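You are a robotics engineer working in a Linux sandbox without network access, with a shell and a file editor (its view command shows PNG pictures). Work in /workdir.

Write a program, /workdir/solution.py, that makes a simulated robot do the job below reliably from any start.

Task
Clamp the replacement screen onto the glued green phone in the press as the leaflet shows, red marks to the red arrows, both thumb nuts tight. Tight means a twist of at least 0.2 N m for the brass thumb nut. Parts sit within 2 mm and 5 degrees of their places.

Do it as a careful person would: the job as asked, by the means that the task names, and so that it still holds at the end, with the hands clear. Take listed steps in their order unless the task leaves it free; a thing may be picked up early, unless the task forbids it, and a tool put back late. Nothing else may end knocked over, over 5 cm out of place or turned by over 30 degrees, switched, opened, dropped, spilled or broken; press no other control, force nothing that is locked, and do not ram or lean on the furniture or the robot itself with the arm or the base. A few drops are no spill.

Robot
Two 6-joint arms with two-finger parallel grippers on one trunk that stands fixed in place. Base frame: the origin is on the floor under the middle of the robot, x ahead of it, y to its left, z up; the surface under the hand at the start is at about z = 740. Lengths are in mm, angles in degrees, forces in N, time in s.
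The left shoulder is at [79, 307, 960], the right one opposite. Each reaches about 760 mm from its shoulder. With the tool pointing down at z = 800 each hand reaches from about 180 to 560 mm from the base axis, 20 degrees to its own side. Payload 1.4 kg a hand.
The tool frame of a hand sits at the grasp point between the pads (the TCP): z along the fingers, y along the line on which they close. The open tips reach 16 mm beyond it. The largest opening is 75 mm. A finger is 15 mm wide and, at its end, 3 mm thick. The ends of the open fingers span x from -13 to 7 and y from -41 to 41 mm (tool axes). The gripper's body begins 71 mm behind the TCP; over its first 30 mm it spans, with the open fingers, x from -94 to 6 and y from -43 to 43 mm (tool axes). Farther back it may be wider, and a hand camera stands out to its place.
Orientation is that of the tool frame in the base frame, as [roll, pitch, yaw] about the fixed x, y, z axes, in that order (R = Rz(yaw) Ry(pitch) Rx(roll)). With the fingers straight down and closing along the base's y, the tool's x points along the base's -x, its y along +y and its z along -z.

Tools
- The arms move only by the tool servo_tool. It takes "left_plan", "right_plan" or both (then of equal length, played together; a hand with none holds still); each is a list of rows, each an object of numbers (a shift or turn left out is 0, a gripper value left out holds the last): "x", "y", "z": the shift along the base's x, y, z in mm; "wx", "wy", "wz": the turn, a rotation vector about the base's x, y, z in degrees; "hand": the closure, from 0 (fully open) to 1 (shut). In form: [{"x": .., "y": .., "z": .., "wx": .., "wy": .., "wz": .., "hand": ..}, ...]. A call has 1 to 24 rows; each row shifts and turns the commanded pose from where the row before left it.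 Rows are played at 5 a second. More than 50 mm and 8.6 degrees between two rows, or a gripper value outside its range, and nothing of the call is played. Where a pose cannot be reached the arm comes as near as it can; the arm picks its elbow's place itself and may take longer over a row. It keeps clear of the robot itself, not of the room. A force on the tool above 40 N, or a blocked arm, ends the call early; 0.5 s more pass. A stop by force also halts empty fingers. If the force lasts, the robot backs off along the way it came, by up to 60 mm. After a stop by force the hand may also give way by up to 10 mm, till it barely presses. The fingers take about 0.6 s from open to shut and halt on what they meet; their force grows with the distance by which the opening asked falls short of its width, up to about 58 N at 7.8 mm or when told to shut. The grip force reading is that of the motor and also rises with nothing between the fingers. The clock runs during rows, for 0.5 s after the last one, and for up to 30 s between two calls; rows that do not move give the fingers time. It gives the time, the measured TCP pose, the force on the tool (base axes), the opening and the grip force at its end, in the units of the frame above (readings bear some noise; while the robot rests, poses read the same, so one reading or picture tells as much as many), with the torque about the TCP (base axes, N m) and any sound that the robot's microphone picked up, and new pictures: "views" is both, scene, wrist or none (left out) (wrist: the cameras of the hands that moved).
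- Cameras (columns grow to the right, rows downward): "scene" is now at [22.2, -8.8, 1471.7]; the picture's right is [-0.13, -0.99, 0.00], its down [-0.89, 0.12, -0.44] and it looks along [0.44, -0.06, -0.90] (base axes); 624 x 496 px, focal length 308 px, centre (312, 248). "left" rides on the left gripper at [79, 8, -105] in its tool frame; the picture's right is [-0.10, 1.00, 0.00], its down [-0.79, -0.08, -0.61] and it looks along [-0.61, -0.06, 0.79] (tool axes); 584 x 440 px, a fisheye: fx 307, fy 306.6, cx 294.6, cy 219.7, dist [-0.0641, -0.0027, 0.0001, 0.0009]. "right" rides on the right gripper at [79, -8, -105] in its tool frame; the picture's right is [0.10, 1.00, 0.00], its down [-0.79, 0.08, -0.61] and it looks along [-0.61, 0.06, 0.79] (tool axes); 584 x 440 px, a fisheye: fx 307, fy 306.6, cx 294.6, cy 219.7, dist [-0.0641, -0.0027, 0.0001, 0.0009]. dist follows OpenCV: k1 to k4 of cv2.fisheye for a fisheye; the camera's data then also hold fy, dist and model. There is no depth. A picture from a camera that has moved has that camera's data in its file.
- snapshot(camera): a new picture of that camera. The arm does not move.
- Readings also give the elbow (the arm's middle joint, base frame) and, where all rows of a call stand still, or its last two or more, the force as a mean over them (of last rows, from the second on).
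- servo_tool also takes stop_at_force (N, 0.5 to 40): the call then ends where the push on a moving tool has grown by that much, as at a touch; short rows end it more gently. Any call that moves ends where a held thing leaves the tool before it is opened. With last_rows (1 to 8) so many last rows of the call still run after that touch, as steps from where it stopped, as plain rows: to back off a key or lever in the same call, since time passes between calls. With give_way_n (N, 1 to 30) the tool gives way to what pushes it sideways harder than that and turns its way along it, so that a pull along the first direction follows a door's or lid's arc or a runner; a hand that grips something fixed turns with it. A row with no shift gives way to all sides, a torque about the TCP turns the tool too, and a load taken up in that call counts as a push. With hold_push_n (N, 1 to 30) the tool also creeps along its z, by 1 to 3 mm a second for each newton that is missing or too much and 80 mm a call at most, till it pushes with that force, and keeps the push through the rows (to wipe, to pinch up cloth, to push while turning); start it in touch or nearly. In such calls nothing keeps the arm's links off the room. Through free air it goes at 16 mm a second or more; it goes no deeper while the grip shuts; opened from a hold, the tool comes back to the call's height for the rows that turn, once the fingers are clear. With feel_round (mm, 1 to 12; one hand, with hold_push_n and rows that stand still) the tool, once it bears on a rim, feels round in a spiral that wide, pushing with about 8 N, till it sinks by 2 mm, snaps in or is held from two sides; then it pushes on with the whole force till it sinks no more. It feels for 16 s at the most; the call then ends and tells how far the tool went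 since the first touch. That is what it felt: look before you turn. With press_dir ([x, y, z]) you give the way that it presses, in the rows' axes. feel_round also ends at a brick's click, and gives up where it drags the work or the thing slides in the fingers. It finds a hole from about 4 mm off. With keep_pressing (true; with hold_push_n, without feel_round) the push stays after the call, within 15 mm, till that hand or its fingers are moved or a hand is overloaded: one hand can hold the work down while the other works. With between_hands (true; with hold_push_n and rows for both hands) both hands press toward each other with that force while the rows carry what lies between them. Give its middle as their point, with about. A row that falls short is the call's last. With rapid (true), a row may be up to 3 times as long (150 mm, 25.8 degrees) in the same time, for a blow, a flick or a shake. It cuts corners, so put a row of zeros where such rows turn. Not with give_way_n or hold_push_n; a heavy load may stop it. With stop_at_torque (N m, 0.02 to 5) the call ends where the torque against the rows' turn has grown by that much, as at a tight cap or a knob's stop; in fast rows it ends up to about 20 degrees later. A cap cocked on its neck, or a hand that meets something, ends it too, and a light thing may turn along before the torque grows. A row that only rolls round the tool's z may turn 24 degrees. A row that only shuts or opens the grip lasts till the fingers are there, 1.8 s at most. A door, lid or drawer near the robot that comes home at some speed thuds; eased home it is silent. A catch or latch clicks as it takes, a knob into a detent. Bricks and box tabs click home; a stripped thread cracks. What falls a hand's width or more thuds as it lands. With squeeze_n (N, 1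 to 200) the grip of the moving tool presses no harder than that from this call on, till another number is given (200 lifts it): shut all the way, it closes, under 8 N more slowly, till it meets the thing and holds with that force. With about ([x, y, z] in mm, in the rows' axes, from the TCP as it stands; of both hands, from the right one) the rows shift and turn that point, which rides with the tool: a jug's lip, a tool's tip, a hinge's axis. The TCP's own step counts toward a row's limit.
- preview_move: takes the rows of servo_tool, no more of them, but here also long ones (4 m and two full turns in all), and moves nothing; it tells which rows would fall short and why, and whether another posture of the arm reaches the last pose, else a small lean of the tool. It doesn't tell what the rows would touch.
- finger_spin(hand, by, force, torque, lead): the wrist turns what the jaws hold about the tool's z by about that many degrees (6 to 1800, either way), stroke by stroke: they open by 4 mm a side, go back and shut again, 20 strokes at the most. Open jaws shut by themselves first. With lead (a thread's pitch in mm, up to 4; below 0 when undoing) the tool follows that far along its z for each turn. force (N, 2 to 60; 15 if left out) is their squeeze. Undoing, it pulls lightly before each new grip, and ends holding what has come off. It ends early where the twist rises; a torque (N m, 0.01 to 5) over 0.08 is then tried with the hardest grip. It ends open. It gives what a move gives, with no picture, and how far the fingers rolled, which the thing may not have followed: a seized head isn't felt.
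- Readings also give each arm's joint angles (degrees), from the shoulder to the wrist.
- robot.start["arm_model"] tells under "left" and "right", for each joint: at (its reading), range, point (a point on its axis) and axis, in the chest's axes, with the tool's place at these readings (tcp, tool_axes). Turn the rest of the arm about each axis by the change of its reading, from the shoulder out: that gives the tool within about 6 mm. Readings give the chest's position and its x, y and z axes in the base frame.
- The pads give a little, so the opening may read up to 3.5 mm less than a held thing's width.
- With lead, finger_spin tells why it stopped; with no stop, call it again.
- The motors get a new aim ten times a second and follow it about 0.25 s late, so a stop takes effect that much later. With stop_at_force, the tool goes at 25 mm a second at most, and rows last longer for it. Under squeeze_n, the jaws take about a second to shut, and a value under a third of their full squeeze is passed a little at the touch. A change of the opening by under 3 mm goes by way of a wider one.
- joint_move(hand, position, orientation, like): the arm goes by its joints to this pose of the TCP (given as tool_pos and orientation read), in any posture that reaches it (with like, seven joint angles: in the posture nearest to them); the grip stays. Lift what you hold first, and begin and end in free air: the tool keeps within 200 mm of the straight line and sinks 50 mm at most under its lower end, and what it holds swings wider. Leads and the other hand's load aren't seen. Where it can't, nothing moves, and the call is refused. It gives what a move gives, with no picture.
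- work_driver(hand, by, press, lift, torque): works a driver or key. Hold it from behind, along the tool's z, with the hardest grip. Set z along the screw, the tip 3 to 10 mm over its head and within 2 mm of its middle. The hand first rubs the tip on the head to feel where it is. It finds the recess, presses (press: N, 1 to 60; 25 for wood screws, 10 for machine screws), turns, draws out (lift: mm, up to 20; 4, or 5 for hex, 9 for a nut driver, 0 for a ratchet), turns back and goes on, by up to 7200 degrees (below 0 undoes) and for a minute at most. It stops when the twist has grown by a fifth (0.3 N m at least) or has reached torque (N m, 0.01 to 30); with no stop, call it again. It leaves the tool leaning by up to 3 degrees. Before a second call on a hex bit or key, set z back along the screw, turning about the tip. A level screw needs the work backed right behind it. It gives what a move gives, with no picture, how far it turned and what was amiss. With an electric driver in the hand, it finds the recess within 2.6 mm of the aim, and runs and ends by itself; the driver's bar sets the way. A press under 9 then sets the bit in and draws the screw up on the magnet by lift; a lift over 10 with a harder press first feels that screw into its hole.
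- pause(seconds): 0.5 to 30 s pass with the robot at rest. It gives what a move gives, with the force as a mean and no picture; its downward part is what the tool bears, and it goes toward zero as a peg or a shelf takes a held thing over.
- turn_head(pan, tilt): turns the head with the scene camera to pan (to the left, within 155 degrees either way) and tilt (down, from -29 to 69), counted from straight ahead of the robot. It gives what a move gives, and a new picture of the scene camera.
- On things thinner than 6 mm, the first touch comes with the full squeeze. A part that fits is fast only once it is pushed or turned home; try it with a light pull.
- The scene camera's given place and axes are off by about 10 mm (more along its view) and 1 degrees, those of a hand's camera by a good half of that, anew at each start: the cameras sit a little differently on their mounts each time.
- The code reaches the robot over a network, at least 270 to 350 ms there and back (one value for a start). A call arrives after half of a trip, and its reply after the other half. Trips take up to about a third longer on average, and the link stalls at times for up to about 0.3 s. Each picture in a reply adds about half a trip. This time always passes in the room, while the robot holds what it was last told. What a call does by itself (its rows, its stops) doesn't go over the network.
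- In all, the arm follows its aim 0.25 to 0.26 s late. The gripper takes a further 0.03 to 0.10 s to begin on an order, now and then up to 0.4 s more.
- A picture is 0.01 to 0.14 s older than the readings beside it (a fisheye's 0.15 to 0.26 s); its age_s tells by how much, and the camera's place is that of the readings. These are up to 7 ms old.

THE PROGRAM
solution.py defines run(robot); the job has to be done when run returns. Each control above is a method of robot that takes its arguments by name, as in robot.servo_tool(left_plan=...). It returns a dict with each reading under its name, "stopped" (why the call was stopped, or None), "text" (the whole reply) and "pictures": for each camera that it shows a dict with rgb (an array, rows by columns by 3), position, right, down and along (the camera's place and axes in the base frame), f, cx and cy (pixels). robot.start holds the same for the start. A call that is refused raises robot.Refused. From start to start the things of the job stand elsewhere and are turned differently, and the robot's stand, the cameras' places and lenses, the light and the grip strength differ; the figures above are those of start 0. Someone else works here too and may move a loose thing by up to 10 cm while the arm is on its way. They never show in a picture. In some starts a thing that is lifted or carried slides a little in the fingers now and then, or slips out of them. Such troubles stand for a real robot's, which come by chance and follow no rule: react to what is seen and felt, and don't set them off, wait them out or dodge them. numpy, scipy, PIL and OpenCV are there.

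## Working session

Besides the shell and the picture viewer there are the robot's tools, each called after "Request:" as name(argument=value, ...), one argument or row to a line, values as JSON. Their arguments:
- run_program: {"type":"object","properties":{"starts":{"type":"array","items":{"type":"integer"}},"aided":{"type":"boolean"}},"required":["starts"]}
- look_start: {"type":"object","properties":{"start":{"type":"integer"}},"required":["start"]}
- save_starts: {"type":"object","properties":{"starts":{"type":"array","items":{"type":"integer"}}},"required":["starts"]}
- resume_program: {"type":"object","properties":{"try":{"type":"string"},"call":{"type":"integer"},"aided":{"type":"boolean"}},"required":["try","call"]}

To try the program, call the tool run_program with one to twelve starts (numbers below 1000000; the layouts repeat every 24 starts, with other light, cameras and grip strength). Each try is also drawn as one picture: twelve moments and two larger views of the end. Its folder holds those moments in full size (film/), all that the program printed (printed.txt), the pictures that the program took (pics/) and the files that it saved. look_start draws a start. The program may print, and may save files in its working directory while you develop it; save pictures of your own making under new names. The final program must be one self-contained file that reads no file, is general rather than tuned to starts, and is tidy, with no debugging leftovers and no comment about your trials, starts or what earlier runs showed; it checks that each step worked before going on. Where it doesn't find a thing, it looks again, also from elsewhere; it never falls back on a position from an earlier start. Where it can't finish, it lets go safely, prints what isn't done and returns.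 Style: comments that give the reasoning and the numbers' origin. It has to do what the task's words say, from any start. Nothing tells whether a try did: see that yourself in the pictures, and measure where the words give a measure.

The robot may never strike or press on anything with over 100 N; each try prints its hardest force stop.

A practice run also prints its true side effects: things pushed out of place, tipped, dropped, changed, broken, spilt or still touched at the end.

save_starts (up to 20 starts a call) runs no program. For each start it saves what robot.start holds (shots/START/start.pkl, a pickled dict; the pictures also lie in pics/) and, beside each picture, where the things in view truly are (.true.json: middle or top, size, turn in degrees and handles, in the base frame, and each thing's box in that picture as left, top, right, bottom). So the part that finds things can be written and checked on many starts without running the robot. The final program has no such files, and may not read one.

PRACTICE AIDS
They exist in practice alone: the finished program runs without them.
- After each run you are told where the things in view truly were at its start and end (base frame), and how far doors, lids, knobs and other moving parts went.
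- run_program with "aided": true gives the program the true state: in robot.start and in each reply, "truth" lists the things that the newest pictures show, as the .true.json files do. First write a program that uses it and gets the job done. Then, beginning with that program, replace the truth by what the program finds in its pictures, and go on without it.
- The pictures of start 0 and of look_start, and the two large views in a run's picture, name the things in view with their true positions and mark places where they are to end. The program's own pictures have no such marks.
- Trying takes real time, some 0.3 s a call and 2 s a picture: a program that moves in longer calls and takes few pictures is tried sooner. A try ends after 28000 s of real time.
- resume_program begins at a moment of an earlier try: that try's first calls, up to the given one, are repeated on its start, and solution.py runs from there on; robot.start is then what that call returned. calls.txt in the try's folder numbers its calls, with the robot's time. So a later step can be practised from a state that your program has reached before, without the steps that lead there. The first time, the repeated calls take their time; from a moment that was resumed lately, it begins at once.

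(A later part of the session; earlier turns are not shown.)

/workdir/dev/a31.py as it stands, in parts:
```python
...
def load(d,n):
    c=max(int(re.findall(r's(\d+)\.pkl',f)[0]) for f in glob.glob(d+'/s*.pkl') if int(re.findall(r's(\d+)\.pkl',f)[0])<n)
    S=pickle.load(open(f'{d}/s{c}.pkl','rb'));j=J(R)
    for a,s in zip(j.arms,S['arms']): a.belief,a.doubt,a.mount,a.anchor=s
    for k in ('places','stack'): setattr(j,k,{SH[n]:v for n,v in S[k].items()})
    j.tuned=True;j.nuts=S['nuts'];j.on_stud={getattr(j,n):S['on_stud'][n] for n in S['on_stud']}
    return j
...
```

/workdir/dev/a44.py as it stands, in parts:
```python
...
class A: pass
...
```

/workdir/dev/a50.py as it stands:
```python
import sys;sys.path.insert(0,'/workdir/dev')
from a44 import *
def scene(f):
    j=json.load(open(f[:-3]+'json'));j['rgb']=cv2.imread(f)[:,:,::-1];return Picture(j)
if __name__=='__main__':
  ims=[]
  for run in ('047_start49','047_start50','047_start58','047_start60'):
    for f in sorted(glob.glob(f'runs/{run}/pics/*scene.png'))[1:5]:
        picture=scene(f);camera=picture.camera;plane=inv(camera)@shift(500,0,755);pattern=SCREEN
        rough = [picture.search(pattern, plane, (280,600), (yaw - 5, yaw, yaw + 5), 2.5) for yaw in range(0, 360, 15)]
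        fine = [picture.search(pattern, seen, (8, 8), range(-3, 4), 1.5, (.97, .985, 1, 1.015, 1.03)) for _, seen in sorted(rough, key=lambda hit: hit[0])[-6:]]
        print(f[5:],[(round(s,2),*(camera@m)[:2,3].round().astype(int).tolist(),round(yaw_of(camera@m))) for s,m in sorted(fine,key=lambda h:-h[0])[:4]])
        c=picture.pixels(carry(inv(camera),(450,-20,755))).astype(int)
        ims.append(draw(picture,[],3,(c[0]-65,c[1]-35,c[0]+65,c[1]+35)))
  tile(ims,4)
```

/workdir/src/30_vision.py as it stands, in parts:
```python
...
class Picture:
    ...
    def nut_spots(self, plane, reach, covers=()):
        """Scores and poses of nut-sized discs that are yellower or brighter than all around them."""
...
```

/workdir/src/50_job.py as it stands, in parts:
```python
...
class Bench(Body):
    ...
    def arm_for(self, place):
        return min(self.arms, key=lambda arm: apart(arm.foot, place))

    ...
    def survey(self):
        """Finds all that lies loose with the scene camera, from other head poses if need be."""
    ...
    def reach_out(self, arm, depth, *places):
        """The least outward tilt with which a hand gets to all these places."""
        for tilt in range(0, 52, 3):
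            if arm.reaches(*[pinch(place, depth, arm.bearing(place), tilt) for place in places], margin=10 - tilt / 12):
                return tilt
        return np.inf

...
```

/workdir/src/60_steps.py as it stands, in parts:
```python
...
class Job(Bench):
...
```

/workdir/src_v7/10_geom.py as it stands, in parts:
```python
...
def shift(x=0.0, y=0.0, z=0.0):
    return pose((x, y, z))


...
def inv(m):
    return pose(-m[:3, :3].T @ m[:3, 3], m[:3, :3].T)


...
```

```bash
cd /workdir && cat > dev/a56.py <<'E'
import sys;sys.path.insert(0,'dev')
from a50 import *
r=A();r.start=pickle.load(open('shots/0/start.pkl','rb'));j=Job(r)
P=[scene(f) for f in sorted(glob.glob('runs/047_start58/pics/*scene.png'))[1:9]]+[Picture(pickle.load(open(glob.glob('runs/01[67]_start34/survey.pkl')[0],'rb'))['pictures']['scene'])]
for p in P:
    print([(int(sc),*(p.camera@x)[:2,3].round().tolist(),j.reach_out(j.arm_for(p.camera@x),8,p.camera@x)) for sc,x in p.nut_spots(inv(p.camera)@shift(500,0,753),(320,600)) if abs((p.camera@x)[1,3])<580])
print([(d,j.reach_out(j.right,8,shift(60+d,-300,755))) for d in range(660,770,10)])
E
python dev/a56.py
```

```text
[(50, 765.0, -355.0, inf), (55, 276.0, -344.0, 0), (22, 436.0, 188.0, 0), (31, 810.0, 474.0, inf)]
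[(47, 770.0, -358.0, inf), (56, 279.0, -346.0, 0), (37, 810.0, 472.0, inf), (23, 808.0, 514.0, inf)]
[(60, 433.0, -150.0, 0), (32, 643.0, 72.0, 36), (37, 807.0, 474.0, inf)]
[(62, 438.0, -151.0, 0), (25, 648.0, 69.0, 36), (39, 810.0, 474.0, inf), (25, 807.0, 514.0, inf), (35, 735.0, 519.0, inf)]
[(62, 438.0, -152.0, 0), (24, 648.0, 69.0, 36), (38, 810.0, 474.0, inf), (25, 807.0, 515.0, inf), (35, 735.0, 519.0, inf)]
[(62, 440.0, -154.0, 0), (27, 650.0, 67.0, 36), (38, 810.0, 472.0, inf), (23, 807.0, 514.0, inf)]
[(60, 434.0, -150.0, 0), (29, 644.0, 71.0, 36), (34, 810.0, 474.0, inf)]
[(62, 437.0, -152.0, 0), (27, 648.0, 70.0, 36), (36, 810.0, 474.0, inf)]
[(48, 806.0, -369.0, inf), (58, 297.0, -363.0, 0), (20, 471.0, 97.0, 0), (22, 446.0, 183.0, 0)]
[(660, 42), (670, 45), (680, 48), (690, 51), (700, inf), (710, inf), (720, inf), (730, inf), (740, inf), (750, inf), (760, inf)]
```

```bash
cd /workdir && wc -l src/*.py && cat src/50_job.py
```

```text
  112 src/10_geom.py
  160 src/20_things.py
  163 src/30_vision.py
  304 src/40_arm.py
  333 src/50_job.py
  575 src/60_steps.py
   17 src/70_run.py
 1664 total
# ---------------------------------------------------------------- finding and handling things

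# Per part: the board it waits on and how far up that board (mm); its top over the press's when in
# place; how far it slides down brackets or studs; how far the fingertips reach down its side; the
# height over its place at which it is let go, which keeps the fingertips off the part below
# and nearly 4 mm over the glue; the squeeze (N).
Part = namedtuple('Part', 'board row top guide depth gap squeeze')
PARTS = {PHONE: Part(GREY_BOARD, -46, 7, 4, 5.5, .5, 30),
         SCREEN: Part(GREY_BOARD, 50, 7.5, 0, 3.8, 7, 20),
         PAD: Part(BLACK_BOARD, -4, 13, 0, 4.6, 1, 20),
         PLATE: Part(BLACK_BOARD, 84, PLATE_TOP, STUD_TOP - 13, 6.3, 3.5, 40)}
NUT_DEPTH = NUT_HEAD - 1                # of the fingertips, down a nut's knurled head
NUT_SLIDE = 9.0                         # of a nut down its stud, before the thread takes
NUT_LEAD = 1.0                          # of the M6 thread, per turn
FREE = (10, 10, 10, 4, 4, 4)            # how far (mm, degrees) a fit may stray when nothing is known,
LYING = (10, 10, .3, .4, .4, 4)         # when the thing's plane is known,
LOOSE_NUT = (10, 10, 1.5, .4, .4, 4)    # for a nut far from where the arm has learned its posture,
UPRIGHT = (10, 10, .1, .1, .1, .1)      # for a stud,
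GRIPPED = (6, .15, 6, 3, 8, 3)          # and when it sits between the pads


class Bench(Body):
    """Knows where things are, and picks them up and sets them down."""

    def __init__(self, robot):
        super().__init__(robot)
        self.places = {}                # the last known pose of the press, the boards and the parts
        self.nuts = []                  # the poses of the nuts that lie loose
        self.stack = {}                 # the parts in the press, with their poses in its frame
        self.on_stud = {}               # per arm whose stud has its nut: the degrees that it has been turned
        self.homes = {}                 # where the press or a board stood before it was drawn near
        self.fumbled = 0                # how many nuts have been taken up and not set down as planned
        self.doubted = []               # places where a nut has been looked for in vain
        self.misses = []                # the shapes on which the fingers have failed to shut
        self.setbacks = 0               # after each, first looks are taken from another place

    def park(self, *arms):
        """Beside the boards, where the scene camera sees past the arms."""
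        for arm in arms:
            spot = arm.anchor @ shift(250, 470 * arm.side, 880)
            arm.rise().go(pinch(spot, 0, arm.bearing(spot))).wait()

    def stud(self, arm):
        """The top of the stud on an arm's side."""
        studs = [self.places[PRESS] @ shift(x, 0, STUD_TOP) for x in (-STUD_X, STUD_X)]
        return shift(*max(studs, key=lambda stud: stud[1, 3] * arm.side)[:3, 3])

    def nut_top(self, arm):
        """How far the nut on an arm's stud stands over that stud."""
        return max(-NUT_SLIDE - self.on_stud[arm] / 360 * NUT_LEAD, PLATE_TOP - STUD_TOP) + NUT_HEIGHT

    def other(self, arm):
        return self.left if arm is self.right else self.right

    def arm_for(self, place):
        return min(self.arms, key=lambda arm: apart(arm.foot, place))

    def ground(self, place):
        """The height of the table, or of what covers it there."""
        tops = [(shape, self.places[shape]) for shape in (GREY_BOARD, BLACK_BOARD, PRESS)]
        tops += [(shape, self.places[PRESS] @ seat) for shape, seat in self.stack.items()]
        return max([top[2, 3] for shape, top in tops if outside(hull_of(shape.at(top)), place) < 4], default=TABLE)

    def survey(self):
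        """Finds all that lies loose with the scene camera, from other head poses if need be."""
        for pan, tilt in np.roll([(0, 58), (-12, 54), (12, 62)], -self.setbacks, 0).tolist():
            picture = Picture(self.take(self.robot.turn_head(pan=pan, tilt=tilt))['pictures']['scene'])
            missing = self.find_things(picture)
            if not missing:
                return
        raise Trouble(f'the {missing.name} is nowhere to be seen')

    def find_things(self, picture):
        """Notes the places of the things in a scene picture; gives the first that isn't there."""
        camera = picture.camera

        def find(shape, middle, height, reach, least):
            plane = inv(camera) @ shift(*middle[:2, 3], height)
            pattern = self.press_seen_from(camera, True) if shape is PRESS else shape
            rough = [picture.search(pattern, plane, reach, (yaw - 5, yaw, yaw + 5), 2.5) for yaw in range(0, 360, 15)]
            fine = [picture.search(pattern, seen, (8, 8), range(-3, 4), 1.5, (.97, .985, 1, 1.015, 1.03))
                    for _, seen in sorted(rough, key=lambda hit: hit[0])[-6:]]
            score, seen = max(fine, key=lambda hit: hit[0])
            seen[:3, 3] *= (height - camera[2, 3]) / (camera[2, :3] @ seen[:3, 3])
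            where = level(camera @ seen, height)
            if shape not in (PRESS, PHONE, SCREEN) and where[1, 0] > 0:     # both ends are alike
                where = where @ turn('z', 180)
            if shape is PRESS and self.stack and where[:2, 0] @ middle[:2, 0] < 0:      # its arrows may be hidden
                where = where @ turn('z', 180)
            if score > least:
                self.places[shape] = where
            return score > least

        if not find(PRESS, self.places.get(PRESS, shift(500)), PRESS_TOP, (160, 160) if self.stack else (280, 400), .25):
            return PRESS
        loose = [shape for shape in PARTS if shape not in self.stack]
        for shape in loose:
            # A part that is needed later may lie hidden under one that has slipped out of the fingers.
            if not find(shape, shift(500), RIB_TOP + shape.height, (280, 600), .25):
                if shape is loose[0] or shape not in self.places:
                    return shape
        for shape in (PHONE, PAD):
            board = PARTS[shape].board
            if not find(board, self.places.get(board, self.places[shape]), BOARD_TOP, (130, 130), .4):
                return board
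        covers = [shape.at(inv(camera) @ self.places[shape]) for shape in loose]
        covers += [NUT.at(inv(camera) @ over(self.stud(arm), self.nut_top(arm))) for arm in self.on_stud]
        nuts = []
        for score, seen in picture.nut_spots(inv(camera) @ shift(500, 0, TABLE + 13), (320, 600), covers):
            # It lies on the highest thing in its line of sight.
            tops = np.array([PRESS_TOP + PLATE_TOP, PRESS_TOP, BOARD_TOP, TABLE]) + NUT_HEIGHT
            places = [shift(*on_plane(shift(z=top - 2), camera, camera @ seen), top) for top in tops]
            nut = next(nut for nut in places if self.ground(nut) > nut[2, 3] - NUT_HEIGHT - 2)
            if self.reach_out(self.arm_for(nut), NUT_DEPTH, nut) < np.inf and abs(nut[1, 3]) < 580:
                nuts.append((score * .7 ** sum(apart(nut, place) < 30 for place in self.doubted), nut))
        self.nuts = [nut for _, nut in sorted(nuts, key=lambda hit: -hit[0])[:2 - len(self.on_stud)]]
        return NUT if len(self.nuts) + len(self.on_stud) < 2 else None

    def vantage(self, arm, tool):
        """The pose for a first look at a thing, varied with each setback."""
        varied = tool @ shift(*[(0, 0, 0), (10, 20, -10), (10, -20, -10), (20, 0, -25)][self.setbacks % 4])
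        return aloft(varied if arm.reaches(varied, margin=10) else tool)

    def look(self, arm):
        """Plays what is queued and takes the hand's picture, once the arm has come to rest."""
        if arm.rows:
            arm.wait()
        self.play()
        return self.picture(arm.name)

    def see(self, arm, picture, shape, guess, reach=6, stray=FREE, covers=()):
        """Fits a thing that lies within `reach` mm of the guess in a hand's picture."""
        covers = arm.covers() + [carry(inv(arm.camera), cloud) for cloud in covers]
        expected, wide, metal = inv(arm.camera) @ guess, reach > 10, shape in (NUT, NUT_TOP, STUD)
        yaws = (0,) if metal else np.arange(-12, 13, 3) if wide else (-3, -1.5, 0, 1.5, 3)
        pattern = nut_silhouette(np.eye(4), inv(expected)[:3, 3]) if shape is NUT else shape

        def search(*scales):
            return picture.search(pattern, expected, (reach, reach), yaws, 1.5 if wide else .8, scales, covers)[1]

        def fits(starts, passes):
            return [picture.fit(shape, start, expected if stray is GRIPPED else start, np.diag(np.square(stray)), covers, reaches)
                    for start in starts for reaches in passes]

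        starts = [search(1)]
        if wide and stray is FREE:      # it may lie higher, lower or aslant
            starts += [search(.92, .96), search(1.04, 1.08, 1.14)]
            starts += [starts[0] @ turn(axis, by) for axis in 'xy' for by in (-12, 12)]
        fit = max(fits(starts, [(5, 4, 3, 2, 2)] + [(10, 7, 5, 4, 3, 2, 2)] * wide), key=lambda fit: fit.hits)
        if shape in (PAD, PLATE):       # the two edges of the near wall look alike, and may have been mixed up
            fit = max(fits([fit.seen @ shift(x) for x in (0, -2, 2)], [(2, 2, 2)]), key=lambda fit: fit.share)
        self.note(arm, picture, shape, guess, fit, 0)  #DEV
        if fit.share < (.4 if metal or PLATE in self.stack else .55) or fit.hits < min(.15 * len(shape.points), 20):
            raise Trouble(f'the {shape.name} is not where it was expected')
        return fit

    def press_seen_from(self, camera, with_plate):
        """The press, less the edges that the parts in it hide. The plate hides most, so it stands in for them."""
        if not self.stack:
            return PRESS
        eye = (inv(self.places[PRESS]) @ camera)[:3, 3]
        areas = [hull_of(shadow(shape.at(seat), eye)) for shape, seat in self.stack.items()]
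        samples = PRESS.samples[[all(outside(area, shift(*spot)) > 1.2 for area in areas) for spot in shadow(PRESS.points, eye)]]
        if with_plate and PLATE in self.stack:
            samples = np.r_[samples, np.c_[carry(self.stack[PLATE], PLATE.points), PLATE.samples[:, 3:]]]
        return Shape(PRESS.name, PRESS.rim, PRESS.height, samples)

    def see_press(self, arm, picture, reach=6, with_plate=True):
        """Gives the press's pose. An arm's own idea of a place is off by up to 15 mm, so it is tied to it."""
        press = self.places[PRESS]
        covers = [arm.load.at(arm.tool @ arm.held)] if arm.load else []
        covers += [NUT.at(over(self.stud(side), self.nut_top(side))) for side in self.on_stud if reach <= 10]
        fit = self.see(arm, picture, self.press_seen_from(arm.camera, with_plate), press, reach, covers=covers)
        if reach <= 10 or PLATE not in self.stack:
            arm.learn(PRESS, fit, PRESS_TOP)
        seen = arm.camera @ fit.seen
        arm.anchor = shift(*-on_plane(shift(*press[:3, 3]), arm.camera, seen)) @ arm.anchor
        self.places[PRESS] = flat(*press[:3, 3], yaw_of(seen))
        return self.see_press(arm, picture) if reach > 10 and self.stack else arm.camera @ fit.seen

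    def see_part(self, arm, picture, shape, guess, reach):
        """The pose of a loose part. One that lies flat on its ribs also tells the arm its posture."""
        fit = self.see(arm, picture, shape, guess, reach)
        where = arm.camera @ fit.seen
        if abs(where[2, 3] - shape.height - RIB_TOP) < 4 and tilt_of(where) < 3 and self.ground(where) == BOARD_TOP:
            arm.learn(shape, fit, RIB_TOP + shape.height)
            return level(arm.camera @ fit.seen)
        return level(where) if tilt_of(where) < 2 else where

    def see_nut(self, arm, picture, guess, reach, shape=NUT):
        guess = flat(*guess[:3, 3], direction(arm.camera, guess))
        fit = self.see(arm, picture, shape, guess, reach, LOOSE_NUT if shape is NUT else LYING)
        return shift(*(arm.camera @ fit.seen)[:3, 3])

    def see_load(self, arm, picture, reach=6):
        """Measures how the held thing sits in the fingers."""
        guess = arm.tool @ shift(y=-arm.held[1, 3]) @ arm.held
        # A nut is too small to show its distance.
        shape, stray = (NUT_TOP, LYING) if arm.load is NUT else (arm.load, GRIPPED)
        arm.held = arm.mount @ self.see(arm, picture, shape, guess, reach, stray).seen

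    def grasp(self, arm, tool, shape, where, squeeze):
        """Closes the fingers on a thing, from just above it, and lifts it."""
        opening = arm.opening
        self.misses.append(shape)
        for _ in range(6 if shape is SCREEN else 1):
            if not self.settle(arm.go(tool, .15).wait(), tool, 2, .9, 12):
                raise Trouble(f'the fingers do not get round the {shape.name}')
            self.shut(squeeze, arm)
            print('shut', shape.name, arm.opening, (inv(where) @ arm.tips)[:3, 3])  #DEV
            if arm.grips(shape.width):
                self.misses.pop()
                arm.load, arm.held, arm.taken_at = shape, inv(arm.tool) @ where, tool
                arm.rise()
                return
            # The thin screen is easily passed over, or the wider phone under it is caught instead.
            tool = over(tool, (arm.tool - tool)[2, 3] + np.sign(arm.opening - shape.width))
            arm.open_to(opening, 3)
        raise Trouble(f'the fingers shut to {arm.opening:.0f} mm, not on the {shape.name}')

    def let_go(self, arm):
        arm.slacken().open_to(arm.opening + 25, 3).rise()
        arm.load = None

    def depth_on(self, shape, where):
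        """On the stack the fingertips have to stay over the phone, which is wider than screen and pad."""
        on_stack = shape in (SCREEN, PAD) and self.ground(where) > PRESS_TOP
        return PARTS[shape].depth - 1.1 * on_stack

    def grip_on(self, arm, shape, where, tilt):
        """A tool pose across a part's middle, camera to the arm's own side; None if out of reach."""
        options = itertools.product((0, 3, -3, 6, -6, 9, -9, 12, -12), (0, 1.5, -1.5, 3, -3))
        for twist, lean in sorted(options, key=lambda option: abs(option[0]) + 3 * abs(option[1])):
            tool = pinch(where, self.depth_on(shape, where), 90 - 90 * arm.side + twist, tilt, lean)
            if arm.reaches(tool):
                return tool

    def reach_out(self, arm, depth, *places):
        """The least outward tilt with which a hand gets to all these places."""
        for tilt in range(0, 52, 3):
            if arm.reaches(*[pinch(place, depth, arm.bearing(place), tilt) for place in places], margin=10 - tilt / 12):
                return tilt
        return np.inf

    def find_nut(self, arm, nut, tilt=0, twists=(0, 45, -45, 90, -90)):
        """Brings the open hand over a loose nut, turned by the first of these angles that leaves room
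        for the fingers and tilted by at least that much. Gives the nut's pose, so turned, and the tilt."""
        def crowding(twist):
            fingers = [nut @ turn('z', arm.bearing(nut) + twist) @ shift(y=aside) for aside in (-26, 26)]
            return not arm.reaches(pinch(nut, NUT_DEPTH, arm.bearing(nut) + twist, tilt)), max(nut[2, 3] - NUT_HEAD, *map(self.ground, fingers))

        where, twist = nut, min(twists, key=crowding)
        self.doubted.append(nut)
        arm.open_to(45)
        for above, reach in ((60, 45), (18, 8)):
            tilt = max(tilt, self.nut_tilt(arm, where))
            tool = over(pinch(where, NUT_DEPTH, arm.bearing(where) + twist, tilt), above)
            arm.travel(self.vantage(arm, tool)) if reach > 10 else arm.go(tool, .5)
            where = self.see_nut(arm, self.look(arm), level(where, nut[2, 3]), reach)
        self.doubted.pop()
        return where @ turn('z', arm.bearing(where) + twist), tilt

    def nut_tilt(self, arm, *places):
        tilt = self.reach_out(arm, NUT_DEPTH, *places)
        if tilt == np.inf:
            raise Trouble('a nut lies out of reach')
        return tilt

    def pick_nut(self, arm, nut, tilt, depth=NUT_DEPTH):
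        where, tilt = self.find_nut(arm, nut, tilt)
        self.fumbled += 1
        # Tilted fingers touch with their near corner, which has to come abreast of the nut's middle.
        self.grasp(arm, pinch(where @ shift(5 * np.sin(np.radians(tilt))), depth, 0, tilt), NUT, where, 50)
        self.nuts = [other for other in self.nuts if other is not nut]

    def set_down(self, arm, tool):
        """Lays the held thing on the table, a board or its ribs."""
        self.settle(arm.travel(over(tool, 12)).go(over(tool, .5), .1).wait(), over(tool, .5), 3, 1.5, 3)
        self.let_go(arm)
        self.play()

    def shelve_nut(self, nut):
        """Moves a nut to the free front of a board, well away from the press. Gives its new pose."""
        boards = [self.places[board] for board in [BLACK_BOARD] + [GREY_BOARD] * (SCREEN in self.stack)]
        board = min(boards, key=lambda board: apart(self.arm_for(board).foot, nut))
        arm, others = self.arm_for(board), [other for other in self.nuts if other is not nut]
        spots = [shift(*carry(board, (x, -78, NUT_HEIGHT))) for x in (-65, 0, 65)]
        spot = max(spots, key=lambda spot: (all(apart(spot, other) > 50 for other in others), apart(spot, self.places[PRESS])))
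        if apart(nut, spot) < 15:
            return nut
        self.park(self.other(arm))
        self.play()
        # This deep the fingers also get hold of the head of a nut that lies hub up.
        self.pick_nut(arm, nut, self.nut_tilt(arm, spot), NUT_HEIGHT - 4 if self.fumbled else NUT_DEPTH)
        self.set_down(arm, self.holding_nut_at(arm, spot))
        self.fumbled -= 1
        self.nuts.append(spot)
        return spot

    def holding_nut_at(self, arm, place):
        """The tool pose that brings the held nut to a place and points away from the arm's foot."""
        return place @ turn('z', arm.bearing(place) - yaw_of(inv(arm.held)) - 180) @ inv(arm.held)

    def clear_way(self, *clouds):
        """Takes the loose nuts out of the area that these point clouds span."""
        for nut in list(self.nuts):
            if self.ground(nut) == TABLE and outside(hull_of(*clouds), nut) < NUT_RADIUS + 12:
                self.shelve_nut(nut)

    def drag(self, arms, move):
        """Shifts what these hands grip, and lets go. Gives the shift that was made."""
        starts, way = {arm: arm.tool for arm in arms}, move[:2, 3]
        asked = made = np.zeros(2)
        # A hand that trails far, or has to push with twice what the loaded press takes, has met something.
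        while (way - made) @ way > 3 * np.linalg.norm(way) and np.linalg.norm(asked - made) < 55:
            asked = asked + (way - made) * min(.6, 9 / np.linalg.norm(way - made))
            for arm in arms:
                aim = arm.solve(shift(*asked) @ starts[arm])[0]
                aim[3:5] += (arm.aim - arm.joints)[3:5]     # the wrist yields by 5 mm a newton, which is made up for
                arm.aim_at(np.clip(aim, -JOINT_LIMITS, JOINT_LIMITS), 1)
            self.play()
            made = np.mean([(arm.tool - starts[arm])[:2, 3] for arm in arms], 0)
            print('drag', way, asked, made, [arm.force for arm in arms], [round((arm.tool - starts[arm])[2, 3]) for arm in arms])  #DEV
            if max(np.linalg.norm(arm.force[:2]) for arm in arms) > 22:
                break
        for arm in arms:        # unloaded first, or the hands would jump when they open
            arm.slacken().wait()
        self.play()
        made = np.mean([(arm.tool - starts[arm])[:2, 3] for arm in arms], 0)
        for arm in arms:
            arm.slacken().open_to(45, 3).rise()
        self.play()
        return shift(*made)
```

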